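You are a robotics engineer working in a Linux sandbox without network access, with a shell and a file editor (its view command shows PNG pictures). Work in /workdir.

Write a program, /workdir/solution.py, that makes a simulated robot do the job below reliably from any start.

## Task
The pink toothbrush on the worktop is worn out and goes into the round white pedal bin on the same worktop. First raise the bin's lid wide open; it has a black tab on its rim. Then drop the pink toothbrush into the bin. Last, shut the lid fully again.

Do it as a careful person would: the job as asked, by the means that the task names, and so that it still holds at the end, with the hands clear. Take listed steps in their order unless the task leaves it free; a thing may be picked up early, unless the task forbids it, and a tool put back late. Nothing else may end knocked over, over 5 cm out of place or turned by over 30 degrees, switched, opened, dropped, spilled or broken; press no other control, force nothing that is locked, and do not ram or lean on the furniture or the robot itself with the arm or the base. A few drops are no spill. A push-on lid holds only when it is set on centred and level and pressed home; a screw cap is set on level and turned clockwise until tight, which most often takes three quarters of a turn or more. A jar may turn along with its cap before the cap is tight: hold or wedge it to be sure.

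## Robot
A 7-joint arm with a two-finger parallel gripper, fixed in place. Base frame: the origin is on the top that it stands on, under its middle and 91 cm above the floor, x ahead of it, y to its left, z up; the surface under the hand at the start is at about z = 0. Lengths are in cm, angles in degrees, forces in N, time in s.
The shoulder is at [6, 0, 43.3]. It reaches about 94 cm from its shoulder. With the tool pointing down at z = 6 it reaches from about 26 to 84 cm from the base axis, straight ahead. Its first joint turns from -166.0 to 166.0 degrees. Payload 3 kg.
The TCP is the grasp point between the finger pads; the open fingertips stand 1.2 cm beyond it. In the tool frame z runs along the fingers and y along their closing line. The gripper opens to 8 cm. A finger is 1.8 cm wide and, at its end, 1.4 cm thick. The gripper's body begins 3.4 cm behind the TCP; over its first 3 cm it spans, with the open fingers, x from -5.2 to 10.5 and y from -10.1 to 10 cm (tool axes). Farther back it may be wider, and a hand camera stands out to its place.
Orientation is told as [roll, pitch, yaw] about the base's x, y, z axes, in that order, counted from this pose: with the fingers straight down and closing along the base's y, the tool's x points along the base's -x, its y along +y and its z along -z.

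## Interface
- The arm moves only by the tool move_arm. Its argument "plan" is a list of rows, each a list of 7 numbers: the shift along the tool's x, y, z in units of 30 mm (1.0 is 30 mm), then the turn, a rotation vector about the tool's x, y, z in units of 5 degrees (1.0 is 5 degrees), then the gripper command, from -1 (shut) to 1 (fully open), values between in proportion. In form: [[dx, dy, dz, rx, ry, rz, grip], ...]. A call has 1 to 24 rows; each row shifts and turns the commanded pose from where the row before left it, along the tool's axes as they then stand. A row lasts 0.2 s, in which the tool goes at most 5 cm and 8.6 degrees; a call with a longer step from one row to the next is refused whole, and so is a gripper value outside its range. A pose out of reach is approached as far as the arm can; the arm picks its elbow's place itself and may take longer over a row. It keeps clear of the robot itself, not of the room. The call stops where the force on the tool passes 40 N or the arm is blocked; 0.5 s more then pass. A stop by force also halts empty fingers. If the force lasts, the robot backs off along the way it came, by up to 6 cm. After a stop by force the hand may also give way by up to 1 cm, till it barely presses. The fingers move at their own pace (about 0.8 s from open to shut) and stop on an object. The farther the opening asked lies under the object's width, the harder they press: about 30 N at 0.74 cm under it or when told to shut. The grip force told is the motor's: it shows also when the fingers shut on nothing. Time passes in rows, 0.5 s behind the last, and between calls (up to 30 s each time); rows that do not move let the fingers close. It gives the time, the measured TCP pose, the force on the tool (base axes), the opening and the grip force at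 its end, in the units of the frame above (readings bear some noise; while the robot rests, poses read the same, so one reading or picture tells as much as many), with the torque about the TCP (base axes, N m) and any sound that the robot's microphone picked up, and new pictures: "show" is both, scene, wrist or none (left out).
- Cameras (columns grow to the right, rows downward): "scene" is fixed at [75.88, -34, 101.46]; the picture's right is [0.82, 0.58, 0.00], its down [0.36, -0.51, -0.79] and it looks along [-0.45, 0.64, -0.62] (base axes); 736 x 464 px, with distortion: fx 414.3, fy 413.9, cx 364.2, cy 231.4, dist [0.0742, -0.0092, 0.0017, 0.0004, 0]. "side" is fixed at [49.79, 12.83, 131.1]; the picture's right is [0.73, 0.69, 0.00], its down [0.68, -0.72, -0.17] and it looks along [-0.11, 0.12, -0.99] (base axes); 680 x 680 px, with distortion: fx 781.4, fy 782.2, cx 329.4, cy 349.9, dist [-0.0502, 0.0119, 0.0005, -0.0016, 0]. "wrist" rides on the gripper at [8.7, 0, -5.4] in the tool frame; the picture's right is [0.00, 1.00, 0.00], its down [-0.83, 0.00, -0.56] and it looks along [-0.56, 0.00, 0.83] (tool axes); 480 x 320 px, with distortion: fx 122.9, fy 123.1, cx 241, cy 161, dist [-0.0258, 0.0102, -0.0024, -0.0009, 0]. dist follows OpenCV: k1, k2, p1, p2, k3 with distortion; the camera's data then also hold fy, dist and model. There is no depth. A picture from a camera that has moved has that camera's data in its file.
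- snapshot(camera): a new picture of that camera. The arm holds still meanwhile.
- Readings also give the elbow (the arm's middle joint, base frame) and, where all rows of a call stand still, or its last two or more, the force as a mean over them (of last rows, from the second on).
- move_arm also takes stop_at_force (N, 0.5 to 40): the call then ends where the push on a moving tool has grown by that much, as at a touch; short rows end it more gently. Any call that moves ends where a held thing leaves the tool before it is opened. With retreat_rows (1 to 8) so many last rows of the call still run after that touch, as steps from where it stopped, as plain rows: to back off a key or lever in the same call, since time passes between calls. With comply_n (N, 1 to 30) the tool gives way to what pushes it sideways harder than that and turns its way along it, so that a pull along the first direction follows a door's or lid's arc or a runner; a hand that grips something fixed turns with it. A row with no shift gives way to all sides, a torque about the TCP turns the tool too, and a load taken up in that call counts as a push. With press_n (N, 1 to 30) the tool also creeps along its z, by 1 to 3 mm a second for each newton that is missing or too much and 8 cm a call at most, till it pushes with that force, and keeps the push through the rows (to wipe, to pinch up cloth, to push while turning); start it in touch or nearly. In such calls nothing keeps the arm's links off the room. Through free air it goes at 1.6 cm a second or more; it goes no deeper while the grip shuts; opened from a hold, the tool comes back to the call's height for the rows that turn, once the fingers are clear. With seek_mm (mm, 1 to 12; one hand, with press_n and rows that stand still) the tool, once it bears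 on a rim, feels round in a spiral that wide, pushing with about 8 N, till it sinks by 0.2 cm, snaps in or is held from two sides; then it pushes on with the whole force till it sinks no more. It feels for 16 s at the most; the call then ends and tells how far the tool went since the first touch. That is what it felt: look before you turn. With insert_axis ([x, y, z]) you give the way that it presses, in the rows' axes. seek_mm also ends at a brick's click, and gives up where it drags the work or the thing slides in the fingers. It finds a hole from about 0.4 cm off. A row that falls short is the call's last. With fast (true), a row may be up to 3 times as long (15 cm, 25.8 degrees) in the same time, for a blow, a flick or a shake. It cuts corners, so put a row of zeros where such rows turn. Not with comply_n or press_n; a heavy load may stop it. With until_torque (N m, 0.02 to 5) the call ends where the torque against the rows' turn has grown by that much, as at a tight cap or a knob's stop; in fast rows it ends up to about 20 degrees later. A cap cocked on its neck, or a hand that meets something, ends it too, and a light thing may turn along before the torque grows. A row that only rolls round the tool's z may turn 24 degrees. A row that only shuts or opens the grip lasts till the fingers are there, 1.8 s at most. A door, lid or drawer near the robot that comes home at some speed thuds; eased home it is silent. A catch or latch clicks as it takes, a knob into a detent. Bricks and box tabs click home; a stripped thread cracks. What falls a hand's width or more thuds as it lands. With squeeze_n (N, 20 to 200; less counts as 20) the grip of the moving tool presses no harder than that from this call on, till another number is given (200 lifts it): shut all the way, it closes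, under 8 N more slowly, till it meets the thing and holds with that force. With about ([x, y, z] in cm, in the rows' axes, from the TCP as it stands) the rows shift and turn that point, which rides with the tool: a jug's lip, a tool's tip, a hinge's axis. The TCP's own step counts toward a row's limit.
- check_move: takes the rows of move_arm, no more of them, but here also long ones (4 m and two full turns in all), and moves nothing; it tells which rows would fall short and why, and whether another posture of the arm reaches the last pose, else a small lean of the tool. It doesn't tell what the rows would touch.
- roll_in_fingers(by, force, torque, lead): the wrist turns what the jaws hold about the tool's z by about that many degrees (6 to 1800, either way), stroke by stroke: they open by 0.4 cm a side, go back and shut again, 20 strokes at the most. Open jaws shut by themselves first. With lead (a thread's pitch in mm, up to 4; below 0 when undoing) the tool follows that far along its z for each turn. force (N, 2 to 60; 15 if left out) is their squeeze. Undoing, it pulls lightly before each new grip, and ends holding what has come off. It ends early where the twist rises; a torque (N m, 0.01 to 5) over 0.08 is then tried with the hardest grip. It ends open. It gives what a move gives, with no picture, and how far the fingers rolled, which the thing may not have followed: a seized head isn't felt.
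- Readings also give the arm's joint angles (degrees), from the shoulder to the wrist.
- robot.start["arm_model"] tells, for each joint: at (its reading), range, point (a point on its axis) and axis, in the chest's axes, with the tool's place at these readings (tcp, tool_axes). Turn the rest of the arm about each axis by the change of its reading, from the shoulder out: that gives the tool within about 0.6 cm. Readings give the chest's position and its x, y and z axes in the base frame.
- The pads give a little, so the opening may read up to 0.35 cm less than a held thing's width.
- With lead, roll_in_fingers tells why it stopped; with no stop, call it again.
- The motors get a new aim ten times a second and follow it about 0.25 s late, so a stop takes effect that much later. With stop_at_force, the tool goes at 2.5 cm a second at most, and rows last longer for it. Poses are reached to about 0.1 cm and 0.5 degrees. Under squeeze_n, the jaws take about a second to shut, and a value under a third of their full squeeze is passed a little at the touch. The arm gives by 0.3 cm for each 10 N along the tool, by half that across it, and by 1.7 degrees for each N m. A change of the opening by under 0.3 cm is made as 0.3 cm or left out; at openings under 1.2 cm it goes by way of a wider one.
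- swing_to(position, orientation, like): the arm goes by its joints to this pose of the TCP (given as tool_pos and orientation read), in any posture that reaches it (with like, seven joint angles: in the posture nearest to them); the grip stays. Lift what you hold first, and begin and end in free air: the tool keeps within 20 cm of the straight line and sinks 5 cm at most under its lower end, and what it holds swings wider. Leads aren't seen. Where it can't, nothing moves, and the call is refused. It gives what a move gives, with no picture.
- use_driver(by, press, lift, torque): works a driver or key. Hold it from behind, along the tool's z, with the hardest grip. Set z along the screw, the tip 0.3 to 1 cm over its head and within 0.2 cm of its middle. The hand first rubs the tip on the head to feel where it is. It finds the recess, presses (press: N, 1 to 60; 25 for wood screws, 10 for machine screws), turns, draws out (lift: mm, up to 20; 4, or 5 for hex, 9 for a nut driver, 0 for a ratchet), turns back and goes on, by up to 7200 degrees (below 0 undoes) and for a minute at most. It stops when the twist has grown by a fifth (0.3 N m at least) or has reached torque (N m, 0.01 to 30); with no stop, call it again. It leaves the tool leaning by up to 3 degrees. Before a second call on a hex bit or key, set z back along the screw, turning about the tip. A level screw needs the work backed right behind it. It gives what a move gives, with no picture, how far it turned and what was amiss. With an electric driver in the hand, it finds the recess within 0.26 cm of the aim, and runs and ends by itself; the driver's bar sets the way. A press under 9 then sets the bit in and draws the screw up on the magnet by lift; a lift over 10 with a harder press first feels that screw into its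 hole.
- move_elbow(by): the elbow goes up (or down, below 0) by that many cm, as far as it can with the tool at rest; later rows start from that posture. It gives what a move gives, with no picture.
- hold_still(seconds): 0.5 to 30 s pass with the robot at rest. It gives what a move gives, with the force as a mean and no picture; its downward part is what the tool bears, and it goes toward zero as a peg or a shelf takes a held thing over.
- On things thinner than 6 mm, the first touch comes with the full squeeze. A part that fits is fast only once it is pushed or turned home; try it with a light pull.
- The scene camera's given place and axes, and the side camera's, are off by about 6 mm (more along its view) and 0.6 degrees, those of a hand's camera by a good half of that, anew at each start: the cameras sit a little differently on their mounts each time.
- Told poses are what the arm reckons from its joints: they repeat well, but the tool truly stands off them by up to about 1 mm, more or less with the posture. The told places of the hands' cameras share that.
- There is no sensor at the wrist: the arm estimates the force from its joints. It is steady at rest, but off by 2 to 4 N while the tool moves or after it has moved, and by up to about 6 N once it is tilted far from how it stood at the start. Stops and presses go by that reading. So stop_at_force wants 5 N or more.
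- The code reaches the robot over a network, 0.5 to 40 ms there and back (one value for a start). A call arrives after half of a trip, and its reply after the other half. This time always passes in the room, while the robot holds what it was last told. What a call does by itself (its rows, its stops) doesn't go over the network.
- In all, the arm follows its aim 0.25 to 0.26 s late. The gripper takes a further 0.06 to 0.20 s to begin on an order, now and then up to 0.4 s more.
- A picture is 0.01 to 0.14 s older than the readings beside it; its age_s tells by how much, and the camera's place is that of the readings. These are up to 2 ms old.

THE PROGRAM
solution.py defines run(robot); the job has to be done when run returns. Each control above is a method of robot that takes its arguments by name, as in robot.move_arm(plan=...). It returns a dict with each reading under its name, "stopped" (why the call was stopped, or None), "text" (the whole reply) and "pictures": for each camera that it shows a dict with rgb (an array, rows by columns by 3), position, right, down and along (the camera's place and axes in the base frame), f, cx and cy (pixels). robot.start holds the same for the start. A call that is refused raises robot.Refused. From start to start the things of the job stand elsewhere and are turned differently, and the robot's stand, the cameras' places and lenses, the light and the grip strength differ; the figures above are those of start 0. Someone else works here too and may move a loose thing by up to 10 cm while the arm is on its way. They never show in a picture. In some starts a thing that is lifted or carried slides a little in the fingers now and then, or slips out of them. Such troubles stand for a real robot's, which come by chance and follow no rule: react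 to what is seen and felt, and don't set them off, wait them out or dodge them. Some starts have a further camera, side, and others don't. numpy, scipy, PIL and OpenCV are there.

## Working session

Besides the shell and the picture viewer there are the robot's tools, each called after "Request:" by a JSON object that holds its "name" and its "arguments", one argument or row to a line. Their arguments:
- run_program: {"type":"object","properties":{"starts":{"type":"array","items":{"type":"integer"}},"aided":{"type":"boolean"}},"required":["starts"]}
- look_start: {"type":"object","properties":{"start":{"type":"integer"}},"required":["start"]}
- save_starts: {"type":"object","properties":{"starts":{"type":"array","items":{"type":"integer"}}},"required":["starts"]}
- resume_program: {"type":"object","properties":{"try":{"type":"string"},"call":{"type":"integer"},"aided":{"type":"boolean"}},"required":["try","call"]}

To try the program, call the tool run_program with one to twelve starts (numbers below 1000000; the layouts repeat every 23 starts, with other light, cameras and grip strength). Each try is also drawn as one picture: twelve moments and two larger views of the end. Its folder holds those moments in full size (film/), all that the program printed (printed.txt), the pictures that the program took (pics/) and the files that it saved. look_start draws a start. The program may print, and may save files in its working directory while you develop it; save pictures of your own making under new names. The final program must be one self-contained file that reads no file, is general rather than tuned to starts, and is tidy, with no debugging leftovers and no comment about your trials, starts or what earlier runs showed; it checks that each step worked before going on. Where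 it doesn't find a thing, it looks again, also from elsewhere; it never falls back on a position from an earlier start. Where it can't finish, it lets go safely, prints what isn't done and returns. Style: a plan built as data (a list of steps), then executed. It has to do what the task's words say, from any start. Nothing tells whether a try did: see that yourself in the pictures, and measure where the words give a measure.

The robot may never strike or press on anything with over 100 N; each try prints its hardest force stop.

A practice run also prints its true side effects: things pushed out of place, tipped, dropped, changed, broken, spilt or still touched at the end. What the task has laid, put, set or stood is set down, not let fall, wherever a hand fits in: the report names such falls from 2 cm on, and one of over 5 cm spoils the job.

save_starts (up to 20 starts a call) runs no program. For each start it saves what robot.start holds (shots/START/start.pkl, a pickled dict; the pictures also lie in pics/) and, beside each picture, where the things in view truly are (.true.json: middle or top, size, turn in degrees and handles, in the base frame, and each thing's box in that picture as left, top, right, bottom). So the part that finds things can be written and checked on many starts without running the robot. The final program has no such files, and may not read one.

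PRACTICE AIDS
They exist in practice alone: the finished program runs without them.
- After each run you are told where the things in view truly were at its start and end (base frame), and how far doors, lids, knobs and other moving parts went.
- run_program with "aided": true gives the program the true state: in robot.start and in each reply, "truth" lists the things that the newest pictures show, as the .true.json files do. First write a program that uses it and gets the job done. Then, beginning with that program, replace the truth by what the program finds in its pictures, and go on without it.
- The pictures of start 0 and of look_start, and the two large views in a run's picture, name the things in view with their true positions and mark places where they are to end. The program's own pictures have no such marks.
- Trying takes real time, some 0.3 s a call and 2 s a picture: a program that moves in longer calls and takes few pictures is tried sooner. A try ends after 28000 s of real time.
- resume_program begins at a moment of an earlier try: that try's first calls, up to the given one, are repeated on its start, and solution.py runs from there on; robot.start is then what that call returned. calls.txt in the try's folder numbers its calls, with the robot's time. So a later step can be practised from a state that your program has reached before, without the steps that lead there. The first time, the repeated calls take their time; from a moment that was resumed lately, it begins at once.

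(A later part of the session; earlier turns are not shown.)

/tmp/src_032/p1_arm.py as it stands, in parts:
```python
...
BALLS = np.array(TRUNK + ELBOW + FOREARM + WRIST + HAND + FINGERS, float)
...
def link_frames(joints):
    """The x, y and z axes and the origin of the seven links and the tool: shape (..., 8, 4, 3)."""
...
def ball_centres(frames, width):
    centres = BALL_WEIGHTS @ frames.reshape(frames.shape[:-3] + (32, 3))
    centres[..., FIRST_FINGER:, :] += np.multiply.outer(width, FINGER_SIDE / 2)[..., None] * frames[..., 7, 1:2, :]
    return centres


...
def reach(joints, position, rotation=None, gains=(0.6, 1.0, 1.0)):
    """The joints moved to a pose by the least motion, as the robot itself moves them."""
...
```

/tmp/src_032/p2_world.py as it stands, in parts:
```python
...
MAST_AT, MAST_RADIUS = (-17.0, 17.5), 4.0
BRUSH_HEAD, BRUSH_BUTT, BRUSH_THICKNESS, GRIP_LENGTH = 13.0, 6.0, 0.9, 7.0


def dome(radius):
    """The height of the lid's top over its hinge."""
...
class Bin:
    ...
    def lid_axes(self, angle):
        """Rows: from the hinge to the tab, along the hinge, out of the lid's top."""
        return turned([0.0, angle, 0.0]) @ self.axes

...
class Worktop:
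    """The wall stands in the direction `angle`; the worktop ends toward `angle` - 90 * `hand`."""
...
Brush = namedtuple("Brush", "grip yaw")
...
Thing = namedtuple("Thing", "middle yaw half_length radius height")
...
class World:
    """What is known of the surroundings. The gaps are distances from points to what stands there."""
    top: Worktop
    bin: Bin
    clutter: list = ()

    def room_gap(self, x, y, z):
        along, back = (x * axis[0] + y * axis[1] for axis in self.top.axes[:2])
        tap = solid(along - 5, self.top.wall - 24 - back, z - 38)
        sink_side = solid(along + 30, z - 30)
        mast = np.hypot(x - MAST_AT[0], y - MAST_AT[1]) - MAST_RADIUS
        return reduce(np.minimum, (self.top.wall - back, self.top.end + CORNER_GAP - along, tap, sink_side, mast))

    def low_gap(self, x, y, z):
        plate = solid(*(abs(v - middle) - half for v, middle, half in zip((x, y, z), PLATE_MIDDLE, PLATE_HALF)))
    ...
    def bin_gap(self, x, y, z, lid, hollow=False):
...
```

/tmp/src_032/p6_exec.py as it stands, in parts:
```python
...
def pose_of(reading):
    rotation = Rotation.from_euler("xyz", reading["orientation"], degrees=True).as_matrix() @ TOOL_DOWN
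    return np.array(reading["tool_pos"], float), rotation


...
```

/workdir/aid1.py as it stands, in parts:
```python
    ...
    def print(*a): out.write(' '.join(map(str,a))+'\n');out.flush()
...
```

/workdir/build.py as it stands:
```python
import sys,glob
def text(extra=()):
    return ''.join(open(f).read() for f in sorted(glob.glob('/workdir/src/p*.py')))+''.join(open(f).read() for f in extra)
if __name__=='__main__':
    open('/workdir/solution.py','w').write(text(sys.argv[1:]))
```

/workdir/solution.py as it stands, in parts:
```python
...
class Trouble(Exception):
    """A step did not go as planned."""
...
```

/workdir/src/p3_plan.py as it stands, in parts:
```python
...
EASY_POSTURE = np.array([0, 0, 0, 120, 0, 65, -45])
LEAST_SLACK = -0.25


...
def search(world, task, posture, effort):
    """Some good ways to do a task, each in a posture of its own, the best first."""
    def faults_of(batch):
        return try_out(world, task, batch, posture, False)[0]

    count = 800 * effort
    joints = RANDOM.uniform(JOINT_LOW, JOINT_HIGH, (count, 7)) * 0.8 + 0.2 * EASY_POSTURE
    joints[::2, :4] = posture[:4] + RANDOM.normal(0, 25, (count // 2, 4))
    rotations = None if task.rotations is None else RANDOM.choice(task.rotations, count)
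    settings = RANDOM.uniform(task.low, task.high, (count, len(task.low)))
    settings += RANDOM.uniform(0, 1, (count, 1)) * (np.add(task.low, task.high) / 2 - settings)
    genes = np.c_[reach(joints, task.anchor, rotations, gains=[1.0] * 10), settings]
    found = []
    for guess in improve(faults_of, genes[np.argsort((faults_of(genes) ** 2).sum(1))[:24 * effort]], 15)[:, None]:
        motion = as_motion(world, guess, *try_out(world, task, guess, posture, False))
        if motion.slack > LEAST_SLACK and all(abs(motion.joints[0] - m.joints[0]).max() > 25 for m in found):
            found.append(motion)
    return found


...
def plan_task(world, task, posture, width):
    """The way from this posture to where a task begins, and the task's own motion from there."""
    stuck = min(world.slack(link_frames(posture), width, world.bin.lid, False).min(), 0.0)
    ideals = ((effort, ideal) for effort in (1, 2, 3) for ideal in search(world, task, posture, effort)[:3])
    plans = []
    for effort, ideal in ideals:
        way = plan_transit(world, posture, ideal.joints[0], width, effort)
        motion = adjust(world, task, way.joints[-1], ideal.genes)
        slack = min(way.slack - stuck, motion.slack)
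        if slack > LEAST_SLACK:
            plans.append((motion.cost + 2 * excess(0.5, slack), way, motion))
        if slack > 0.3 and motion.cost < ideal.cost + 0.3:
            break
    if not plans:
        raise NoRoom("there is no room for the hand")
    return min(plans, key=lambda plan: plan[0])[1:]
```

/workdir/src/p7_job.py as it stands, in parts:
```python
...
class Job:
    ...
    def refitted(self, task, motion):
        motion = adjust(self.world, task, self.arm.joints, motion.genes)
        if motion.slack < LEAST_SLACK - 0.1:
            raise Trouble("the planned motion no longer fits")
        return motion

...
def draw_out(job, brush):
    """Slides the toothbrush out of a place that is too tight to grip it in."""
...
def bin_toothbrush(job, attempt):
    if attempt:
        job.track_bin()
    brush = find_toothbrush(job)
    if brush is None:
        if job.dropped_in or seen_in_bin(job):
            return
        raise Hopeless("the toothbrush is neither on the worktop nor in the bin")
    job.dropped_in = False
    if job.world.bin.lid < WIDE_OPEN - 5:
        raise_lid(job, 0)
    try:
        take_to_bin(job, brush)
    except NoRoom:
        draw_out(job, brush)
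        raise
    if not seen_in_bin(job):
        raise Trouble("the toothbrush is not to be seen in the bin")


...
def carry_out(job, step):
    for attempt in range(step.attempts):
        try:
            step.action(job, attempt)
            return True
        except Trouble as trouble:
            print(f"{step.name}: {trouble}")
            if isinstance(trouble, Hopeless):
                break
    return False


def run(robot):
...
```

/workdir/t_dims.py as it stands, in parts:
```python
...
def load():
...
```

```bash
cd /workdir; python - <<'E'
def sub(f,a,b):
    s=open(f).read();assert s.count(a)==1,(f,a,s.count(a));open(f,'w').write(s.replace(a,b))
sub('src/p2_world.py','''BRUSH_HEAD, BRUSH_BUTT, BRUSH_THICKNESS, GRIP_LENGTH = 13.0, 6.0, 0.9, 7.0
''','''BRUSH_HEAD, BRUSH_BUTT, BRUSH_THICKNESS, GRIP_LENGTH = 13.0, 6.0, 0.9, 7.0
# How much of the safety distances a motion may give up: as a rule, and where there is no other way.
USUAL_LEEWAY, MOST_LEEWAY = 0.25, 0.7
''')
sub('src/p2_world.py','''    clutter: list = ()
''','''    clutter: list = ()
    leeway: float = USUAL_LEEWAY
''')
sub('src/p3_plan.py','LEAST_SLACK = -0.25\n','')
sub('src/p3_plan.py','motion.slack > LEAST_SLACK and','motion.slack > -world.leeway and')
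sub('src/p3_plan.py','if slack > LEAST_SLACK:','if slack > -world.leeway:')
sub('src/p7_job.py','motion.slack < LEAST_SLACK - 0.1','motion.slack < -self.world.leeway - 0.1')
sub('src/p7_job.py','''    except NoRoom:
        draw_out(job, brush)
        raise
''','''    except NoRoom:
        draw_out(job, brush)
        raise Trouble("the toothbrush had to be drawn out of a tight place first") from None
''')
sub('src/p7_job.py','''            step.action(job, attempt)
            return True
''','''            step.action(job, attempt)
            job.world.leeway = USUAL_LEEWAY
            return True
''')
sub('src/p7_job.py','''            if isinstance(trouble, Hopeless):
                break
''','''            if isinstance(trouble, Hopeless):
                break
            if isinstance(trouble, NoRoom):
                job.world.leeway = min(job.world.leeway + 0.15, MOST_LEEWAY)
''')
E
grep -n LEAST_SLACK src/* *.py | grep -v solution.py | head; cat force_tight.py
cat > t_l7.py <<'E'
from dev import *
S=pickle.load(open('runs/032_start260/shots.pkl','rb'));s=S[30];t,b,c=s['world'];q=np.array(s['reading']['joint angles'])
for lee in map(float,sys.argv[1:]):
  for grip,yaw in(((23.3,-22.5),222),((21,-22.3),205),((21.3,-25.7),202),((18.3,-23.4),201)):
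    w=World(Worktop(*t),Bin(*b),[Thing(*x) for x in c],lee);br=Brush(np.r_[grip,.6],yaw);out=f'{lee} {grip}';t0=time.time()
    for name,task in(('pick',binning_task),('rake',raking_task)):
        try: way,m=plan_task(w,task(w,br),q,3.6);out+=f' {name} {way.slack:.2f} {m.slack:.2f}/{m.cost:.1f} {m.genes[7:10].round()}'
        except NoRoom: out+=f' {name} NONE'
    print(out,'%.0fs'%(time.time()-t0),flush=True)
E
python t_l7.py 0.25 0.55 > /tmp/a0 & python t_l7.py 0.4 0.7 > /tmp/a1; wait; sort /tmp/a0 /tmp/a1
```

```text
t_syn2.py:6:    dev.LEAST_SLACK=-3

_take=take_to_bin;_n=[0]
def take_to_bin(job,brush):
    _n[0]+=1
    if _n[0]==1:
        g=brush.grip;target=np.array([19.5,g[1]]) if g[1]>-10 else np.array([min(g[0],11),-16.8])
        job.world.gap=lambda p,hollow=False:15-3*length(p[...,:2]-target) if p.ndim==2 else np.full(p.shape[:-1],10.)
        try: draw_out(job,brush)
        finally: del job.world.gap
        raise Trouble('pushed into a tight place')
    return _take(job,brush)
_run0=run
def run(robot):
    robot.start['pictures'].pop('side',None)
    _run0(robot)
0.25 (18.3, -23.4) pick NONE rake 0.67 0.00/2.4 [70. 19. -5.] 33s
0.25 (21, -22.3) pick -0.01 -0.19/16.2 [ 11. -51.   2.] rake 0.62 0.01/2.7 [39. 19. 13.] 27s
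0.25 (21.3, -25.7) pick NONE rake -0.12 -0.15/6.3 [38. 19. 19.] 31s
0.25 (23.3, -22.5) pick NONE rake NONE 24s
0.4 (18.3, -23.4) pick 0.66 -0.38/7.4 [ 12. -50.   1.] rake 0.58 0.00/2.5 [70. 19. -5.] 33s
0.4 (21, -22.3) pick -0.02 -0.19/17.0 [ 11. -52.   3.] rake 0.65 0.02/2.7 [39. 19. 13.] 31s
0.4 (21.3, -25.7) pick NONE rake -0.20 -0.10/5.7 [13. 18. 30.] 30s
0.4 (23.3, -22.5) pick NONE rake NONE 24s
0.55 (18.3, -23.4) pick -0.00 -0.45/9.8 [  1. -50.   6.] rake 0.59 0.01/2.6 [70. 20. -8.] 34s
0.55 (21, -22.3) pick -0.01 -0.48/15.1 [ 12. -51.   6.] rake 0.76 0.10/2.7 [38. 19. 13.] 31s
0.55 (21.3, -25.7) pick NONE rake -0.14 -0.11/5.1 [38. 19. 23.] 29s
0.55 (23.3, -22.5) pick NONE rake NONE 22s
0.7 (18.3, -23.4) pick 0.22 -0.42/10.1 [  2. -50.   6.] rake 0.59 -0.00/2.5 [70. 19. -5.] 30s
0.7 (21, -22.3) pick -0.43 -0.53/13.7 [ 12. -50.   6.] rake 0.59 0.05/2.7 [39. 19. 13.] 36s
0.7 (21.3, -25.7) pick NONE rake -0.26 -0.12/5.5 [39. 18. 25.] 28s
0.7 (23.3, -22.5) pick NONE rake -0.02 -0.09/5.9 [57. 31. 28.] 29s
```

```bash
cd /workdir; python build.py dbg.py; python -c "print([(s,s%23) for s in (397,420,443,398,421,385,364,370,366,359,365,355)])"
```

```text
[(397, 6), (420, 6), (443, 6), (398, 7), (421, 7), (385, 17), (364, 19), (370, 2), (366, 21), (359, 14), (365, 20), (355, 10)]
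```

Request:
{"name": "run_program", "arguments": {
  "starts": [397,420,443,398,421,385,364,370,366,359,365,355]
}}

```text
start 397: the program ran to its end; ended at 341 s after 164 calls; force stops 0; side effects: none; picture: runs/036_start397/film.png
truly, at the start (base frame, cm): pedal bin lid middle [42.0, 19.7, 36.3], turned to -0.0 degrees (shut 0.0, open 94.0); toothbrush middle [13.0, -21.6, 0.8], turned -15.0 degrees; pedal bin middle [42.1, 19.7, 17.3], turned -88.0 degrees
truly, at the end (base frame, cm): pedal bin lid middle [42.1, 19.6, 36.3], turned to -0.0 degrees (shut 0.0, open 94.0); pedal bin middle [42.2, 19.6, 17.3], turned -88.0 degrees
truly, parts that move: pedal bin lid turns from 0 (shut) to 94 (open) degrees: -0 at the start, -0 to 91.2 on the way, -0 at the end; soap dispenser pump slides from 0 (shut) to 13 (open) mm: -0 at the start, -0 to -0 on the way, -0 at the end; pedal turns from 0 (shut) to 6 (open) degrees: -0 at the start, -0 to -0 on the way, -0 at the end; top sink unit drawer slides from 0 (shut) to 475 (open) mm: 0 at the start, 0 to 0 on the way, 0 at the end; second sink unit drawer slides from 0 (shut) to 475 (open) mm: 0 at the start, 0 to 0 on the way, 0 at the end
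shut the lid: a move was stopped (stopped in row 8: the force on the tool changed by as much as was asked; the commanded pose now lies on the row's line, as far along as the tool got)
Done: the toothbrush is in the bin and the lid is shut.

start 420: the program ran to its end; ended at 319 s after 152 calls; force stops 0; side effects: none; picture: runs/036_start420/film.png
truly, at the start (base frame, cm): pedal bin lid middle [42.0, 19.7, 36.3], turned to -0.0 degrees (shut 0.0, open 94.0); toothbrush middle [13.0, -21.6, 0.8], turned -15.0 degrees; pedal bin middle [42.1, 19.7, 17.3], turned -88.0 degrees
truly, at the end (base frame, cm): pedal bin lid middle [42.0, 19.6, 36.3], turned to -0.0 degrees (shut 0.0, open 94.0); pedal bin middle [42.1, 19.6, 17.3], turned -88.0 degrees
truly, parts that move: pedal bin lid turns from 0 (shut) to 94 (open) degrees: -0 at the start, -0 to 90.2 on the way, -0 at the end; soap dispenser pump slides from 0 (shut) to 13 (open) mm: -0 at the start, -0 to -0 on the way, -0 at the end; pedal turns from 0 (shut) to 6 (open) degrees: -0 at the start, -0 to -0 on the way, -0 at the end; top sink unit drawer slides from 0 (shut) to 475 (open) mm: 0 at the start, 0 to 0 on the way, 0 at the end; second sink unit drawer slides from 0 (shut) to 475 (open) mm: 0 at the start, 0 to 0 on the way, 0 at the end
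Done: the toothbrush is in the bin and the lid is shut.

start 443: the program ran to its end; ended at 399 s after 180 calls; force stops 0; side effects: none; picture: runs/036_start443/film.png
truly, at the start (base frame, cm): pedal bin lid middle [42.0, 19.7, 36.3], turned to -0.0 degrees (shut 0.0, open 94.0); toothbrush middle [13.0, -21.6, 0.8], turned -15.0 degrees; pedal bin middle [42.1, 19.7, 17.3], turned -88.0 degrees
truly, at the end (base frame, cm): pedal bin lid middle [42.1, 19.6, 36.3], turned to -0.0 degrees (shut 0.0, open 94.0); pedal bin middle [42.2, 19.6, 17.3], turned -88.0 degrees
truly, parts that move: pedal bin lid turns from 0 (shut) to 94 (open) degrees: -0 at the start, -0 to 91 on the way, -0 at the end; soap dispenser pump slides from 0 (shut) to 13 (open) mm: -0 at the start, -0 to -0 on the way, -0 at the end; pedal turns from 0 (shut) to 6 (open) degrees: -0 at the start, -0 to -0 on the way, -0 at the end; top sink unit drawer slides from 0 (shut) to 475 (open) mm: 0 at the start, 0 to 0 on the way, 0 at the end; second sink unit drawer slides from 0 (shut) to 475 (open) mm: 0 at the start, 0 to 0 on the way, 0 at the end
shut the lid: a move was stopped (stopped in row 8: the force on the tool changed by as much as was asked; the commanded pose now lies on the row's line, as far along as the tool got)
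Done: the toothbrush is in the bin and the lid is shut.

start 398: the program ran to its end; ended at 279 s after 129 calls; force stops 0; side effects: none; picture: runs/036_start398/film.png
truly, at the start (base frame, cm): pedal bin lid middle [17.0, -46.1, 36.3], turned to -0.0 degrees (shut 0.0, open 94.0); toothbrush middle [4.3, -25.9, 0.8], turned -178.0 degrees; pedal bin middle [17.1, -46.1, 17.3], turned -67.0 degrees
truly, at the end (base frame, cm): pedal bin lid middle [17.0, -46.2, 36.3], turned to -0.0 degrees (shut 0.0, open 94.0); pedal bin middle [17.1, -46.2, 17.3], turned -67.0 degrees
truly, parts that move: pedal bin lid turns from 0 (shut) to 94 (open) degrees: -0 at the start, -0 to 90.2 on the way, -0 at the end; pedal turns from 0 (shut) to 6 (open) degrees: -0 at the start, -0 to -0 on the way, -0 at the end; soap dispenser pump slides from 0 (shut) to 13 (open) mm: -0 at the start, -0 to -0 on the way, -0 at the end
drop the toothbrush into the bin: the toothbrush is gone from its place
Done: the toothbrush is in the bin and the lid is shut.

start 421: the program ran to its end; ended at 180 s after 95 calls; force stops 0; side effects: none; picture: runs/036_start421/film.png
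truly, at the start (base frame, cm): pedal bin lid middle [17.0, -46.1, 36.3], turned to -0.0 degrees (shut 0.0, open 94.0); toothbrush middle [4.3, -25.9, 0.8], turned -178.0 degrees; pedal bin middle [17.1, -46.1, 17.3], turned -67.0 degrees
truly, at the end (base frame, cm): pedal bin lid middle [17.0, -46.2, 36.3], turned to -0.0 degrees (shut 0.0, open 94.0); pedal bin middle [17.1, -46.2, 17.3], turned -66.0 degrees
truly, parts that move: pedal bin lid turns from 0 (shut) to 94 (open) degrees: -0 at the start, -0 to 90.8 on the way, -0 at the end; pedal turns from 0 (shut) to 6 (open) degrees: -0 at the start, -0 to -0 on the way, -0 at the end; soap dispenser pump slides from 0 (shut) to 13 (open) mm: -0 at the start, -0 to -0 on the way, -0 at the end
Done: the toothbrush is in the bin and the lid is shut.

start 385: the program ran to its end; ended at 195 s after 93 calls; force stops 0; side effects: none; picture: runs/036_start385/film.png
truly, at the start (base frame, cm): pedal bin lid middle [42.4, -22.4, 36.3], turned to -0.0 degrees (shut 0.0, open 94.0); toothbrush middle [4.2, -24.5, 0.8], turned -177.0 degrees; pedal bin middle [42.5, -22.3, 17.3], turned -40.0 degrees
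truly, at the end (base frame, cm): pedal bin lid middle [41.9, -22.5, 36.3], turned to -0.0 degrees (shut 0.0, open 94.0); pedal bin middle [41.9, -22.4, 17.3], turned -42.0 degrees
truly, parts that move: pedal bin lid turns from 0 (shut) to 94 (open) degrees: -0 at the start, -0 to 87.8 on the way, -0 at the end; pedal turns from 0 (shut) to 6 (open) degrees: -0 at the start, -0 to -0 on the way, -0 at the end; soap dispenser pump slides from 0 (shut) to 13 (open) mm: -0 at the start, -0 to -0 on the way, -0 at the end; second sink unit drawer slides from 0 (shut) to 475 (open) mm: 0 at the start, 0 to 0 on the way, 0 at the end
Done: the toothbrush is in the bin and the lid is shut.

start 364: the program ran to its end; ended at 244 s after 116 calls; force stops 0; side effects: none; picture: runs/036_start364/film.png
truly, at the start (base frame, cm): pedal bin lid middle [54.7, -10.3, 36.3], turned to -0.0 degrees (shut 0.0, open 94.0); toothbrush middle [28.9, 1.6, 0.8], turned 96.0 degrees; pedal bin middle [54.8, -10.3, 17.3], turned -91.0 degrees
truly, at the end (base frame, cm): pedal bin lid middle [54.7, -10.3, 36.3], turned to -0.0 degrees (shut 0.0, open 94.0); pedal bin middle [54.8, -10.3, 17.3], turned -91.0 degrees
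truly, parts that move: pedal bin lid turns from 0 (shut) to 94 (open) degrees: -0 at the start, -0 to 88.9 on the way, -0 at the end; pedal turns from 0 (shut) to 6 (open) degrees: -0 at the start, -0 to -0 on the way, -0 at the end; soap dispenser pump slides from 0 (shut) to 13 (open) mm: -0 at the start, -0 to -0 on the way, -0 at the end
Done: the toothbrush is in the bin and the lid is shut.

start 370: the program ran to its end; ended at 189 s after 107 calls; force stops 0; side effects: none; picture: runs/036_start370/film.png
truly, at the start (base frame, cm): pedal bin lid middle [33.7, -48.8, 36.3], turned to -0.0 degrees (shut 0.0, open 94.0); toothbrush middle [11.6, -19.1, 0.8], turned 168.0 degrees; pedal bin middle [33.6, -48.9, 17.3], turned 135.0 degrees
truly, at the end (base frame, cm): pedal bin lid middle [33.7, -48.8, 36.3], turned to -0.0 degrees (shut 0.0, open 94.0); pedal bin middle [33.6, -48.9, 17.3], turned 135.0 degrees
truly, parts that move: pedal bin lid turns from 0 (shut) to 94 (open) degrees: -0 at the start, -0 to 90.9 on the way, -0 at the end; soap dispenser pump slides from 0 (shut) to 13 (open) mm: -0 at the start, -0 to -0 on the way, -0 at the end; pedal turns from 0 (shut) to 6 (open) degrees: -0 at the start, -0 to -0 on the way, -0 at the end; top sink unit drawer slides from 0 (shut) to 475 (open) mm: 0 at the start, 0 to 0 on the way, 0 at the end
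Done: the toothbrush is in the bin and the lid is shut.

start 366: the program ran to its end; ended at 171 s after 92 calls; force stops 0; side effects: none; picture: runs/036_start366/film.png
truly, at the start (base frame, cm): pedal bin lid middle [48.8, 16.9, 36.3], turned to -0.0 degrees (shut 0.0, open 94.0); toothbrush middle [0.8, -20.8, 0.8], turned 45.0 degrees; pedal bin middle [48.8, 17.0, 17.3], turned 12.0 degrees
truly, at the end (base frame, cm): pedal bin lid middle [48.8, 16.9, 36.3], turned to -0.0 degrees (shut 0.0, open 94.0); pedal bin middle [48.8, 17.0, 17.3], turned 12.0 degrees
truly, parts that move: pedal bin lid turns from 0 (shut) to 94 (open) degrees: -0 at the start, -0 to 90.6 on the way, -0 at the end; pedal turns from 0 (shut) to 6 (open) degrees: -0 at the start, -0 to -0 on the way, -0 at the end; top sink unit drawer slides from 0 (shut) to 475 (open) mm: 0 at the start, 0 to 0 on the way, 0 at the end
Done: the toothbrush is in the bin and the lid is shut.

start 359: the program ran to its end; ended at 284 s after 147 calls; force stops 0; side effects: none; picture: runs/036_start359/film.png
truly, at the start (base frame, cm): pedal bin lid middle [49.4, -19.8, 36.3], turned to -0.0 degrees (shut 0.0, open 94.0); toothbrush middle [10.5, -28.7, 0.8], turned -6.0 degrees; pedal bin middle [49.4, -19.9, 17.3], turned -147.0 degrees
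truly, at the end (base frame, cm): pedal bin lid middle [49.4, -19.9, 36.3], turned to -0.0 degrees (shut 0.0, open 94.0); pedal bin middle [49.5, -20.0, 17.3], turned -147.0 degrees
truly, parts that move: pedal bin lid turns from 0 (shut) to 94 (open) degrees: -0 at the start, -0 to 90.5 on the way, -0 at the end; soap dispenser pump slides from 0 (shut) to 13 (open) mm: -0 at the start, -0 to -0 on the way, -0 at the end; pedal turns from 0 (shut) to 6 (open) degrees: -0 at the start, -0 to -0 on the way, -0 at the end; top sink unit drawer slides from 0 (shut) to 475 (open) mm: 0 at the start, 0 to 0 on the way, 0 at the end; second sink unit drawer slides from 0 (shut) to 475 (open) mm: 0 at the start, 0 to 0 on the way, 0 at the end
drop the toothbrush into the bin: a move was stopped (stopped in row 12: the held thing left the tool; the commanded pose is now the measured one)
Done: the toothbrush is in the bin and the lid is shut.

start 365: the program ran to its end; ended at 178 s after 99 calls; force stops 0; side effects: none; picture: runs/036_start365/film.png
truly, at the start (base frame, cm): pedal bin lid middle [29.4, -48.0, 36.3], turned to -0.0 degrees (shut 0.0, open 94.0); toothbrush middle [7.2, -22.1, 0.8], turned 10.0 degrees; pedal bin middle [29.5, -48.0, 17.3], turned -114.0 degrees
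truly, at the end (base frame, cm): pedal bin lid middle [29.4, -48.0, 36.3], turned to -0.0 degrees (shut 0.0, open 94.0); pedal bin middle [29.5, -48.0, 17.3], turned -114.0 degrees
truly, parts that move: pedal bin lid turns from 0 (shut) to 94 (open) degrees: -0 at the start, -0 to 90.6 on the way, -0 at the end; pedal turns from 0 (shut) to 6 (open) degrees: -0 at the start, -0 to -0 on the way, -0 at the end; soap dispenser pump slides from 0 (shut) to 13 (open) mm: -0 at the start, -0 to -0 on the way, -0 at the end; top sink unit drawer slides from 0 (shut) to 475 (open) mm: 0 at the start, 0 to 0 on the way, 0 at the end; second sink unit drawer slides from 0 (shut) to 475 (open) mm: 0 at the start, 0 to 0 on the way, 0 at the end
Done: the toothbrush is in the bin and the lid is shut.

start 355: the program ran to its end; ended at 198 s after 113 calls; force stops 0; side effects: none; picture: runs/036_start355/film.png
truly, at the start (base frame, cm): pedal bin lid middle [32.3, 37.9, 36.3], turned to -0.0 degrees (shut 0.0, open 94.0); toothbrush middle [24.6, -8.6, 0.8], turned -151.0 degrees; pedal bin middle [32.3, 37.8, 17.3], turned -156.0 degrees
truly, at the end (base frame, cm): pedal bin lid middle [32.4, 37.6, 36.3], turned to -0.0 degrees (shut 0.0, open 94.0); pedal bin middle [32.4, 37.5, 17.3], turned -156.0 degrees
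truly, parts that move: pedal bin lid turns from 0 (shut) to 94 (open) degrees: -0 at the start, -0 to 89.4 on the way, -0 at the end; pedal turns from 0 (shut) to 6 (open) degrees: -0 at the start, -0 to -0 on the way, -0 at the end; top sink unit drawer slides from 0 (shut) to 475 (open) mm: 0 at the start, 0 to 0 on the way, 0 at the end; second sink unit drawer slides from 0 (shut) to 475 (open) mm: 0 at the start, 0 to 0 on the way, 0 at the end; soap dispenser pump slides from 0 (shut) to 13 (open) mm: -0 at the start, -0 to -0 on the way, -0 at the end
drop the toothbrush into the bin: the toothbrush lies otherwise than it did
Done: the toothbrush is in the bin and the lid is shut.
```

```bash
cd /workdir; for s in 036_start397 036_start443 036_start420; do echo == $s; grep "plan closing\|RAISED\|track\|refit" runs/$s/out.txt | awk '/plan closing/{f=1} f' | sed 's/the force on the tool changed.*got)//' | cut -c1-220; done
cat > t_st.py <<'E'
from dev import *
import re
np.set_printoptions(precision=2,suppress=True,linewidth=200)
for run in sys.argv[1:]:
    txt=open(f'runs/{run}/out.txt').read();C=pickle.load(open(f'runs/{run}/calls.pkl','rb'))
    for m in re.finditer(r'call RAISED.*got\) \S+ (\S+) \[(.*?)\] \[(.*?)\] (\S+)',txt):
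        t=float(m[1]);r=dict(tool_pos=eval('['+m[2]+']'),orientation=eval('['+m[3]+']'));p,R=pose_of(r)
        if p[2]<45: continue
        c=[c for c in C if c['r']['clock']<t][-1];w=World(Worktop(*c['world'][0]),Bin(*c['world'][1]))
        q=reach(np.array(c['r']['joint angles']),p,R,[.5]*10);cen=ball_centres(link_frames(q),float(m[4]))
        g=w.bin_gap(*cen.T.copy(),w.bin.lid)-BALLS[:,4];gr=w.room_gap(*cen.T.copy())-BALLS[:,4];A=w.bin.lid_axes(w.bin.lid)
        print(run,t,'tool z in lid',A@R[:,2],'y',A@R[:,1])
        for k in np.argsort(g)[:3]: print('   bin',k,BALLS[k],A@(cen[k]-w.bin.hinge),'%.2f'%g[k])
        for k in np.argsort(gr)[:2]: print('   room',k,BALLS[k],'%.2f'%gr[k])
E
python t_st.py 036_start397 036_start443 033_start328
```

```text
== 036_start397
 395 plan closing way 1.00 slack -0.04 cost 6.59 [ 26. -37. -13. 145.  67.  31.  13.] [ 36.  -4. -11.   4.  26.  -4.  25.  18.  80.   1.]
 405 track 12 (42.1 19.6 182.5 90.5) like 0.67 3
 406   refit slack -0.04 cost 6.71
 408 call RAISED a move was stopped (stopped in row 8:  1s 245.0 [55.19, 16.73, 58.02] [66.9, 10.6, -43.7] 8.01 [1.1, -2.3, 3.7]
 419 track 15 (42.3 19.5 181.8 91.6) like 0.78 1
 434 plan closing way 0.67 slack -0.14 cost 7.88 [ 154.  -53.  -64.   67.  -66.  133. -173.] [ 9. 31. -8.  2. 19.  7. 15. 13. 45.  7.]
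 448 track 16 (42.4 19.4 182.9 91.1) like 0.79 2
 448   refit slack -0.15 cost 7.75
 456 call RAISED a move was stopped (stopped in row 15:  1s 323.5 [29.35, 15.61, 35.73] [34.2, 7.8, -139.6] 4.62 [-1.3, -2.7, 4.9]
 461 track 19 (42.3 19.6 181.4 0.2) like 0.68 1
== 036_start443
 385 plan closing way 1.00 slack -0.07 cost 5.36 [ 38. -36. -10. 141. -59.  30.  10.] [ 47.  -3.  68. -25.  18.  -9.  15. -19.  63.   1.]
 393 track 12 (42.2 19.6 182.4 90.1) like 0.81 3
 393   refit slack -0.07 cost 5.40
 395 call RAISED a move was stopped (stopped in row 8:  1s 226.4 [54.73, 20.81, 60.07] [-54.0, -29.9, 74.2] 6.33 [2.4, 0.7, 1.1]
 407 track 15 (41.9 19.7 181.5 90.8) like 0.85 1
 425 plan closing way 0.90 slack -0.05 cost 6.33 [-131.   29.  139.  127. -136.  -22.   47.] [28. -5. 31.  7. 21.  8. 25. 22. 75.  2.]
 458 plan closing way 0.88 slack -0.21 cost 7.02 [122. -66. -46. 117. -79.  98.  22.] [ 12.  -8. -23.  13.  22.  10.   7.  -5.  72.   5.]
 483 plan closing way 0.97 slack 0.00 cost 3.84 [  55.  -31.  -43.  125. -140.  -21.  -94.] [ 61.  13.  27.  -5.   0. -13.  24. -26.  56.   4.]
 493 track 16 (42.0 19.5 183.0 91.2) like 0.94 2
 493   refit slack 0.00 cost 4.11
 506 track 19 (41.9 19.7 181.6 0.2) like 0.76 1
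== 036_start420
 377 plan closing way 0.88 slack 0.00 cost 3.50 [  65.  -33.  -31.  121.  150.  -21. -193.] [ 52.   4.  24.   3.   6.  -7.  24. -26.  60.   4.]
 409 plan closing way 0.79 slack -0.00 cost 5.57 [ 70. -36. -38. 123. 151. -23. -58.] [28. -8. 26. 17. 23. 10. 25. 16. 78.  2.]
 422 track 12 (42.1 19.5 182.1 89.8) like 0.79 3
 423   refit slack -0.18 cost 6.25
 435 track 15 (41.9 19.4 181.2 0.2) like 0.76 1
036_start397 245.0 tool z in lid [-0.38 -0.69  0.62] y [ 0.91 -0.15  0.39]
   bin 52 [ 7.   0.   0.9 -1.1  1. ] [27.99  3.44  1.42] 0.37
   bin 48 [ 7.   0.  -0.7  0.3  0.9] [18.74  3.92 -1.49] 0.44
   bin 51 [7.  0.  0.7 0.3 0.9] [27.28  2.51  2.21] 0.75
   room 4 [1.  0.  0.  7.  6.3] 0.76
   room 3 [  0.    0.    0.  -18.    6.3] 4.30
036_start443 226.4 tool z in lid [-0.51 -0.03  0.86] y [-0.7  -0.57 -0.43]
   bin 51 [7.  0.  0.7 0.3 0.9] [22.31 -2.91 -1.39] 0.34
   bin 48 [ 7.   0.  -0.7  0.3  0.9] [27.73  1.47  1.95] 0.69
   bin 49 [ 7.   0.  -0.9 -1.1  1. ] [28.59  1.62  0.83] 0.70
   room 4 [1.  0.  0.  7.  6.3] 1.01
   room 3 [  0.    0.    0.  -18.    6.3] 4.50
033_start328 191.4 tool z in lid [-0.41 -0.5   0.76] y [ 0.9  -0.11  0.42]
   bin 52 [ 7.   0.   0.9 -1.1  1. ] [28.06  3.16  1.13] 0.27
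   bin 48 [ 7.   0.  -0.7  0.3  0.9] [19.36  3.41 -1.54] 0.49
   bin 51 [7.  0.  0.7 0.3 0.9] [27.3   2.48  2.12] 0.67
   room 4 [1.  0.  0.  7.  6.3] 2.91
   room 3 [  0.    0.    0.  -18.    6.3] 4.08
```

```bash
cd /workdir; python - <<'E'
import glob,pickle,collections,os
c=collections.Counter()
for f in glob.glob('shots/*/start.pkl'):
    s=pickle.load(open(f,'rb'));c[tuple(s['pictures'])]+=1
print(c)
n=collections.Counter()
for f in glob.glob('runs/03[1-6]*/out.txt'):
    n["'side'" in open(f).read()]+=1
print(n)
E
grep -L "'side'" runs/0[12]*/out.txt | wc -l; grep -L "'side'" runs/0[12]*/out.txt | tr '\n' ' '; grep -n "RAISED\|sight\|plan \|thud" runs/036_start359/out.txt | cut -c1-250 | sed -n 3,30p
```

```text
Counter({('scene', 'wrist', 'side'): 221})
Counter({True: 72})
39
runs/012_start1/out.txt runs/012_start13/out.txt runs/012_start17/out.txt runs/012_start2/out.txt runs/012_start20/out.txt runs/012_start22/out.txt runs/012_start3/out.txt runs/012_start5/out.txt runs/012_start6/out.txt runs/012_start8/out.txt runs/013_start20/out.txt runs/013_start6/out.txt runs/014_start20/out.txt runs/015_start1/out.txt runs/015_start10/out.txt runs/015_start13/out.txt runs/015_start14/out.txt runs/015_start17/out.txt runs/015_start20/out.txt runs/015_start4/out.txt runs/015_start6/out.txt runs/015_start9/out.txt runs/019_start122/out.txt runs/019_start126/out.txt runs/019_start129/out.txt runs/019_start138/out.txt runs/020_start129/out.txt runs/020_start132/out.txt runs/020_start134/out.txt runs/020_start135/out.txt runs/020_start137/out.txt runs/020_start138/out.txt runs/021_start131/out.txt runs/021_start132/out.txt runs/021_start135/out.txt runs/021_start137/out.txt runs/021_start140/out.txt runs/021_start147/out.txt runs/023_start236/out.txt 10: 177 plan opening way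 0.07 slack 0.01 cost 1.06 [ -60.  -58.   54.  162. -128.  -22.   68.] [-16.  30.  -8.   5.   8.   2. -14.]
15: 239   sight 5 (array([  6.7, -28.4]), '354 pink 0.27 head 0.178 d 156')
16: 240   sight 6 (array([  6.8, -28.4]), '354 pink 0.29 head 0.194 d 136')
17: 241   sight 7 None
19: 290 plan binning way 0.77 slack 0.89 cost 0.37 [   3.  -52. -118.  161. -102.   49.  -14.] [  1.  10. -15.  14. -21. -22.  -8. -24. -10.  -2.  -2.  30.  15.  10. -17.]
20: 306   sight 8 (array([  7. , -28.3]), '353 pink 0.35 head 0.202 d 17')
22: 309   sight 9 (array([  7. , -28.4]), '353 pink 0.34 head 0.133 d 11')
25: 313 call RAISED a move was stopped (stopped in row 12: the held thing left the tool; the commanded pose is now the measured one) 2s 158.1 [9.5, -31.68, 10.36] [0.0, 3.5, -7.1] 0.0 [0.9, 1.1, -1.4]
28: 316   sight 11 None
29: 318   sight 12 None
30: 319   sight 13 (array([  6.7, -30.9]), '348 pink 0.35 head 0.124 d 16')
31: 320 plan looking way 1.00 slack 0.99 cost 0.05 [ 10. -35. -83. 150. -53.  68. -36.] []
32: 324   sight 14 (array([  6.6, -30.9]), '348 pink 0.30 head 0.120 d 32')
34: 336 plan binning way 1.00 slack 0.89 cost 0.34 [   6.  -51. -119.  157.  -99.   47.  -11.] [  1.  14. -11.  18. -17. -22.  -5. -20. -11.  -2.  -2.  31.  19.   9. -17.]
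35: 340   sight 15 (array([  6.8, -31. ]), '348 pink 0.35 head 0.184 d 17')
37: 342   sight 16 (array([  6.8, -31. ]), '348 pink 0.34 head 0.106 d 11')
41: 354      #102 ['heard: thud'] [1.6, -0.4, -1.7] w 3.6 [45.94, -20.44, 39.12] t 206.8
42: 356 plan looking way 1.00 slack 0.93 cost 0.04 [ 19.  -9. -44. 109.  -1.  84.  28.] []
45: 372 plan closing way 1.00 slack 0.52 cost 2.15 [ 47. -37. -59. 104. -28.  69. -26.] [ -0.  59.  70.   1.  13. -25.   5.  26.  80.   8.]
50: 396 plan looking way 0.99 slack 0.99 cost 0.02 [  1. -50. -35. 133. -31.  99. -37.] []
```

```bash
cd /workdir; cat > no_side.py <<'E'

_run1=run
def run(robot):
    robot.start['pictures'].pop('side',None)
    _run1(robot)
E
python build.py dbg.py no_side.py; python -c "print([(s,s%23) for s in (353,354,356,357,358,360,361,363,367,368,369,371)])"
```

```text
[(353, 8), (354, 9), (356, 11), (357, 12), (358, 13), (360, 15), (361, 16), (363, 18), (367, 22), (368, 0), (369, 1), (371, 3)]
```

Request:
{"name": "run_program", "arguments": {
  "starts": [353,354,356,357,358,360,361,363,367,368,369,371]
}}

```text
start 353: the program ran to its end; ended at 165 s after 93 calls; force stops 0; side effects: none; picture: runs/037_start353/film.png
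truly, at the start (base frame, cm): pedal bin lid middle [36.8, -47.7, 36.3], turned to -0.0 degrees (shut 0.0, open 94.0); toothbrush middle [10.3, -18.4, 0.8], turned 98.0 degrees; pedal bin middle [36.8, -47.6, 17.3], turned -25.0 degrees
truly, at the end (base frame, cm): pedal bin lid middle [33.9, -47.2, 36.3], turned to -0.0 degrees (shut 0.0, open 94.0); toothbrush middle [34.0, -47.4, 3.2], turned 95.0 degrees; pedal bin middle [33.9, -47.2, 17.3], turned -21.0 degrees
truly, parts that move: pedal bin lid turns from 0 (shut) to 94 (open) degrees: -0 at the start, -0 to 85.9 on the way, -0 at the end; pedal turns from 0 (shut) to 6 (open) degrees: -0 at the start, -0 to -0 on the way, -0 at the end; soap dispenser pump slides from 0 (shut) to 13 (open) mm: -0 at the start, -0 to -0 on the way, -0 at the end
Done: the toothbrush is in the bin and the lid is shut.

start 354: the program ran to its end; ended at 168 s after 95 calls; force stops 0; side effects: none; picture: runs/037_start354/film.png
truly, at the start (base frame, cm): pedal bin lid middle [58.5, -16.7, 36.3], turned to -0.0 degrees (shut 0.0, open 94.0); toothbrush middle [20.9, -35.7, 0.8], turned -82.0 degrees; pedal bin middle [58.6, -16.6, 17.3], turned -61.0 degrees
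truly, at the end (base frame, cm): pedal bin lid middle [57.8, -18.1, 36.3], turned to -0.0 degrees (shut 0.0, open 94.0); toothbrush middle [57.9, -17.7, 3.2], turned -45.0 degrees; pedal bin middle [57.9, -18.0, 17.3], turned -57.0 degrees
truly, parts that move: pedal bin lid turns from 0 (shut) to 94 (open) degrees: -0 at the start, -0 to 88.8 on the way, -0 at the end; pedal turns from 0 (shut) to 6 (open) degrees: -0 at the start, -0 to -0 on the way, -0 at the end; soap dispenser pump slides from 0 (shut) to 13 (open) mm: -0 at the start, -0 to -0 on the way, -0 at the end; top sink unit drawer slides from 0 (shut) to 475 (open) mm: 0 at the start, 0 to 0 on the way, 0 at the end; second sink unit drawer slides from 0 (shut) to 475 (open) mm: 0 at the start, 0 to 0 on the way, 0 at the end
Done: the toothbrush is in the bin and the lid is shut.

start 356: the program ran to its end; ended at 163 s after 85 calls; force stops 0; side effects: none; picture: runs/037_start356/film.png
truly, at the start (base frame, cm): pedal bin lid middle [47.0, -24.9, 36.3], turned to -0.0 degrees (shut 0.0, open 94.0); toothbrush middle [7.6, -32.8, 0.8], turned 141.0 degrees; pedal bin middle [47.0, -25.0, 17.3], turned -154.0 degrees
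truly, at the end (base frame, cm): pedal bin lid middle [47.0, -24.9, 36.3], turned to -0.0 degrees (shut 0.0, open 94.0); toothbrush middle [46.5, -25.2, 3.2], turned 160.0 degrees; pedal bin middle [47.0, -25.0, 17.3], turned -154.0 degrees
truly, parts that move: pedal bin lid turns from 0 (shut) to 94 (open) degrees: -0 at the start, -0 to 90.2 on the way, -0 at the end; pedal turns from 0 (shut) to 6 (open) degrees: -0 at the start, -0 to -0 on the way, -0 at the end; soap dispenser pump slides from 0 (shut) to 13 (open) mm: -0 at the start, -0 to -0 on the way, -0 at the end; top sink unit drawer slides from 0 (shut) to 475 (open) mm: 0 at the start, 0 to 0 on the way, 0 at the end; second sink unit drawer slides from 0 (shut) to 475 (open) mm: 0 at the start, 0 to 0 on the way, 0 at the end
Done: the toothbrush is in the bin and the lid is shut.

start 357: the program ran to its end; ended at 166 s after 92 calls; force stops 0; side effects: none; picture: runs/037_start357/film.png
truly, at the start (base frame, cm): pedal bin lid middle [47.5, -8.3, 36.3], turned to -0.0 degrees (shut 0.0, open 94.0); toothbrush middle [27.2, -33.2, 0.8], turned 128.0 degrees; pedal bin middle [47.6, -8.3, 17.3], turned -103.0 degrees
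truly, at the end (base frame, cm): pedal bin lid middle [47.5, -8.3, 36.3], turned to -0.0 degrees (shut 0.0, open 94.0); toothbrush middle [47.0, -8.2, 3.2], turned 145.0 degrees; pedal bin middle [47.6, -8.3, 17.3], turned -102.0 degrees
truly, parts that move: pedal bin lid turns from 0 (shut) to 94 (open) degrees: -0 at the start, -0 to 86.2 on the way, -0 at the end; pedal turns from 0 (shut) to 6 (open) degrees: -0 at the start, -0 to -0 on the way, -0 at the end; soap dispenser pump slides from 0 (shut) to 13 (open) mm: -0 at the start, -0 to -0 on the way, -0 at the end; top sink unit drawer slides from 0 (shut) to 475 (open) mm: 0 at the start, 0 to 0 on the way, 0 at the end
Done: the toothbrush is in the bin and the lid is shut.

start 358: the program ran to its end; ended at 238 s after 122 calls; force stops 0; side effects: none; picture: runs/037_start358/film.png
truly, at the start (base frame, cm): pedal bin lid middle [46.2, -20.6, 36.3], turned to -0.0 degrees (shut 0.0, open 94.0); toothbrush middle [2.4, -28.7, 0.8], turned -123.0 degrees; pedal bin middle [46.2, -20.7, 17.3], turned -178.0 degrees
truly, at the end (base frame, cm): pedal bin lid middle [46.5, -20.9, 36.3], turned to -0.0 degrees (shut 0.0, open 94.0); toothbrush middle [45.7, -20.8, 3.2], turned -66.0 degrees; pedal bin middle [46.5, -21.0, 17.3], turned -179.0 degrees
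truly, parts that move: pedal bin lid turns from 0 (shut) to 94 (open) degrees: -0 at the start, -0 to 90.3 on the way, -0 at the end; soap dispenser pump slides from 0 (shut) to 13 (open) mm: -0 at the start, -0 to -0 on the way, -0 at the end; pedal turns from 0 (shut) to 6 (open) degrees: -0 at the start, -0 to -0 on the way, -0 at the end; top sink unit drawer slides from 0 (shut) to 475 (open) mm: 0 at the start, 0 to 0 on the way, 0 at the end; second sink unit drawer slides from 0 (shut) to 475 (open) mm: 0 at the start, 0 to 0 on the way, 0 at the end
Done: the toothbrush is in the bin and the lid is shut.

start 360: the program ran to its end; ended at 194 s after 115 calls; force stops 0; side effects: none; picture: runs/037_start360/film.png
truly, at the start (base frame, cm): pedal bin lid middle [38.5, -34.9, 36.3], turned to -0.0 degrees (shut 0.0, open 94.0); toothbrush middle [2.3, -23.3, 0.8], turned -72.0 degrees; pedal bin middle [38.5, -35.0, 17.3], turned -142.0 degrees
truly, at the end (base frame, cm): pedal bin lid middle [38.5, -34.9, 36.3], turned to -0.0 degrees (shut 0.0, open 94.0); toothbrush middle [38.9, -34.9, 3.2], turned -40.0 degrees; pedal bin middle [38.5, -35.0, 17.3], turned -142.0 degrees
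truly, parts that move: pedal bin lid turns from 0 (shut) to 94 (open) degrees: -0 at the start, -0 to 90.1 on the way, -0 at the end; pedal turns from 0 (shut) to 6 (open) degrees: -0 at the start, -0 to -0 on the way, -0 at the end; soap dispenser pump slides from 0 (shut) to 13 (open) mm: -0 at the start, -0 to -0 on the way, -0 at the end; top sink unit drawer slides from 0 (shut) to 475 (open) mm: 0 at the start, 0 to 0 on the way, 0 at the end; second sink unit drawer slides from 0 (shut) to 475 (open) mm: 0 at the start, 0 to 0 on the way, 0 at the end
drop the toothbrush into the bin: the toothbrush lies otherwise than it did
Done: the toothbrush is in the bin and the lid is shut.

start 361: the program ran to its end; ended at 163 s after 90 calls; force stops 0; side effects: none; picture: runs/037_start361/film.png
truly, at the start (base frame, cm): pedal bin lid middle [41.3, -25.6, 36.3], turned to -0.0 degrees (shut 0.0, open 94.0); toothbrush middle [-0.8, -22.6, 0.8], turned 156.0 degrees; pedal bin middle [41.4, -25.5, 17.3], turned -44.0 degrees
truly, at the end (base frame, cm): pedal bin lid middle [41.3, -25.6, 36.3], turned to -0.0 degrees (shut 0.0, open 94.0); toothbrush middle [41.8, -25.6, 3.2], turned 142.0 degrees; pedal bin middle [41.4, -25.5, 17.3], turned -44.0 degrees
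truly, parts that move: pedal bin lid turns from 0 (shut) to 94 (open) degrees: -0 at the start, -0 to 90.3 on the way, -0 at the end; pedal turns from 0 (shut) to 6 (open) degrees: -0 at the start, -0 to -0 on the way, -0 at the end; soap dispenser pump slides from 0 (shut) to 13 (open) mm: -0 at the start, -0 to -0 on the way, -0 at the end
Done: the toothbrush is in the bin and the lid is shut.

start 363: the program ran to its end; ended at 161 s after 88 calls; force stops 0; side effects: none; picture: runs/037_start363/film.png
truly, at the start (base frame, cm): pedal bin lid middle [38.1, -17.0, 36.3], turned to -0.0 degrees (shut 0.0, open 94.0); toothbrush middle [19.2, -46.2, 0.8], turned 159.0 degrees; pedal bin middle [38.2, -17.0, 17.3], turned -47.0 degrees
truly, at the end (base frame, cm): pedal bin lid middle [38.1, -17.0, 36.3], turned to -0.0 degrees (shut 0.0, open 94.0); toothbrush middle [38.7, -16.8, 3.2], turned 177.0 degrees; pedal bin middle [38.2, -17.0, 17.3], turned -47.0 degrees
truly, parts that move: pedal bin lid turns from 0 (shut) to 94 (open) degrees: -0 at the start, -0 to 90 on the way, -0 at the end; pedal turns from 0 (shut) to 6 (open) degrees: -0 at the start, -0 to -0 on the way, -0 at the end; soap dispenser pump slides from 0 (shut) to 13 (open) mm: -0 at the start, -0 to -0 on the way, -0 at the end; top sink unit drawer slides from 0 (shut) to 475 (open) mm: 0 at the start, 0 to 0 on the way, 0 at the end; second sink unit drawer slides from 0 (shut) to 475 (open) mm: 0 at the start, 0 to 0 on the way, 0 at the end
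Done: the toothbrush is in the bin and the lid is shut.

start 367: the program ran to its end; ended at 172 s after 95 calls; force stops 0; side effects: none; picture: runs/037_start367/film.png
truly, at the start (base frame, cm): pedal bin lid middle [35.1, -51.7, 36.3], turned to -0.0 degrees (shut 0.0, open 94.0); toothbrush middle [12.1, -21.8, 0.8], turned -169.0 degrees; pedal bin middle [35.2, -51.7, 17.3], turned -71.0 degrees
truly, at the end (base frame, cm): pedal bin lid middle [33.1, -51.5, 36.3], turned to -0.0 degrees (shut 0.0, open 94.0); toothbrush middle [32.6, -51.8, 3.2], turned -166.0 degrees; pedal bin middle [33.2, -51.4, 17.3], turned -76.0 degrees
truly, parts that move: pedal bin lid turns from 0 (shut) to 94 (open) degrees: -0 at the start, -0 to 88.7 on the way, -0 at the end; pedal turns from 0 (shut) to 6 (open) degrees: -0 at the start, -0 to -0 on the way, -0 at the end; soap dispenser pump slides from 0 (shut) to 13 (open) mm: -0 at the start, -0 to -0 on the way, -0 at the end
Done: the toothbrush is in the bin and the lid is shut.

start 368: the program ran to its end; ended at 188 s after 99 calls; force stops 0; side effects: none; picture: runs/037_start368/film.png
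truly, at the start (base frame, cm): pedal bin lid middle [49.7, 28.1, 36.3], turned to -0.0 degrees (shut 0.0, open 94.0); toothbrush middle [27.3, 9.9, 0.8], turned -78.0 degrees; pedal bin middle [49.8, 28.1, 17.3], turned -85.0 degrees
truly, at the end (base frame, cm): pedal bin lid middle [49.8, 27.7, 36.3], turned to -0.0 degrees (shut 0.0, open 94.0); toothbrush middle [49.6, 27.6, 3.2], turned -119.0 degrees; pedal bin middle [49.9, 27.7, 17.3], turned -83.0 degrees
truly, parts that move: pedal bin lid turns from 0 (shut) to 94 (open) degrees: -0 at the start, -0 to 89.8 on the way, -0 at the end; soap dispenser pump slides from 0 (shut) to 13 (open) mm: -0 at the start, -0 to -0 on the way, -0 at the end; pedal turns from 0 (shut) to 6 (open) degrees: -0 at the start, -0 to -0 on the way, -0 at the end; top sink unit drawer slides from 0 (shut) to 475 (open) mm: 0 at the start, 0 to 0 on the way, 0 at the end
Done: the toothbrush is in the bin and the lid is shut.

start 369: the program ran to its end; ended at 213 s after 121 calls; force stops 0; side effects: none; picture: runs/037_start369/film.png
truly, at the start (base frame, cm): pedal bin lid middle [58.4, -16.3, 36.3], turned to -0.0 degrees (shut 0.0, open 94.0); toothbrush middle [33.2, -2.0, 0.8], turned 76.0 degrees; pedal bin middle [58.4, -16.4, 17.3], turned -161.0 degrees
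truly, at the end (base frame, cm): pedal bin lid middle [58.4, -16.3, 36.3], turned to -0.0 degrees (shut 0.0, open 94.0); toothbrush middle [58.1, -14.2, 3.2], turned 39.0 degrees; pedal bin middle [58.4, -16.4, 17.3], turned -161.0 degrees
truly, parts that move: pedal bin lid turns from 0 (shut) to 94 (open) degrees: -0 at the start, -0 to 90.6 on the way, -0 at the end; soap dispenser pump slides from 0 (shut) to 13 (open) mm: -0 at the start, -0 to -0 on the way, -0 at the end; pedal turns from 0 (shut) to 6 (open) degrees: -0 at the start, -0 to -0 on the way, -0 at the end
drop the toothbrush into the bin: there is no room for the hand
Done: the toothbrush is in the bin and the lid is shut.

start 371: the program ran to its end; ended at 161 s after 89 calls; force stops 0; side effects: none; picture: runs/037_start371/film.png
truly, at the start (base frame, cm): pedal bin lid middle [53.0, -19.2, 36.3], turned to -0.0 degrees (shut 0.0, open 94.0); toothbrush middle [16.6, -16.0, 0.8], turned 163.0 degrees; pedal bin middle [53.1, -19.2, 17.3], turned -64.0 degrees
truly, at the end (base frame, cm): pedal bin lid middle [52.5, -20.2, 36.3], turned to -0.0 degrees (shut 0.0, open 94.0); toothbrush middle [52.4, -20.1, 3.2], turned -177.0 degrees; pedal bin middle [52.5, -20.2, 17.3], turned -61.0 degrees
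truly, parts that move: pedal bin lid turns from 0 (shut) to 94 (open) degrees: -0 at the start, -0 to 89.1 on the way, -0 at the end; pedal turns from 0 (shut) to 6 (open) degrees: -0 at the start, -0 to -0 on the way, -0 at the end; soap dispenser pump slides from 0 (shut) to 13 (open) mm: -0 at the start, -0 to -0 on the way, -0 at the end; top sink unit drawer slides from 0 (shut) to 475 (open) mm: 0 at the start, 0 to 0 on the way, 0 at the end; second sink unit drawer slides from 0 (shut) to 475 (open) mm: 0 at the start, 0 to 0 on the way, 0 at the end
Done: the toothbrush is in the bin and the lid is shut.
```

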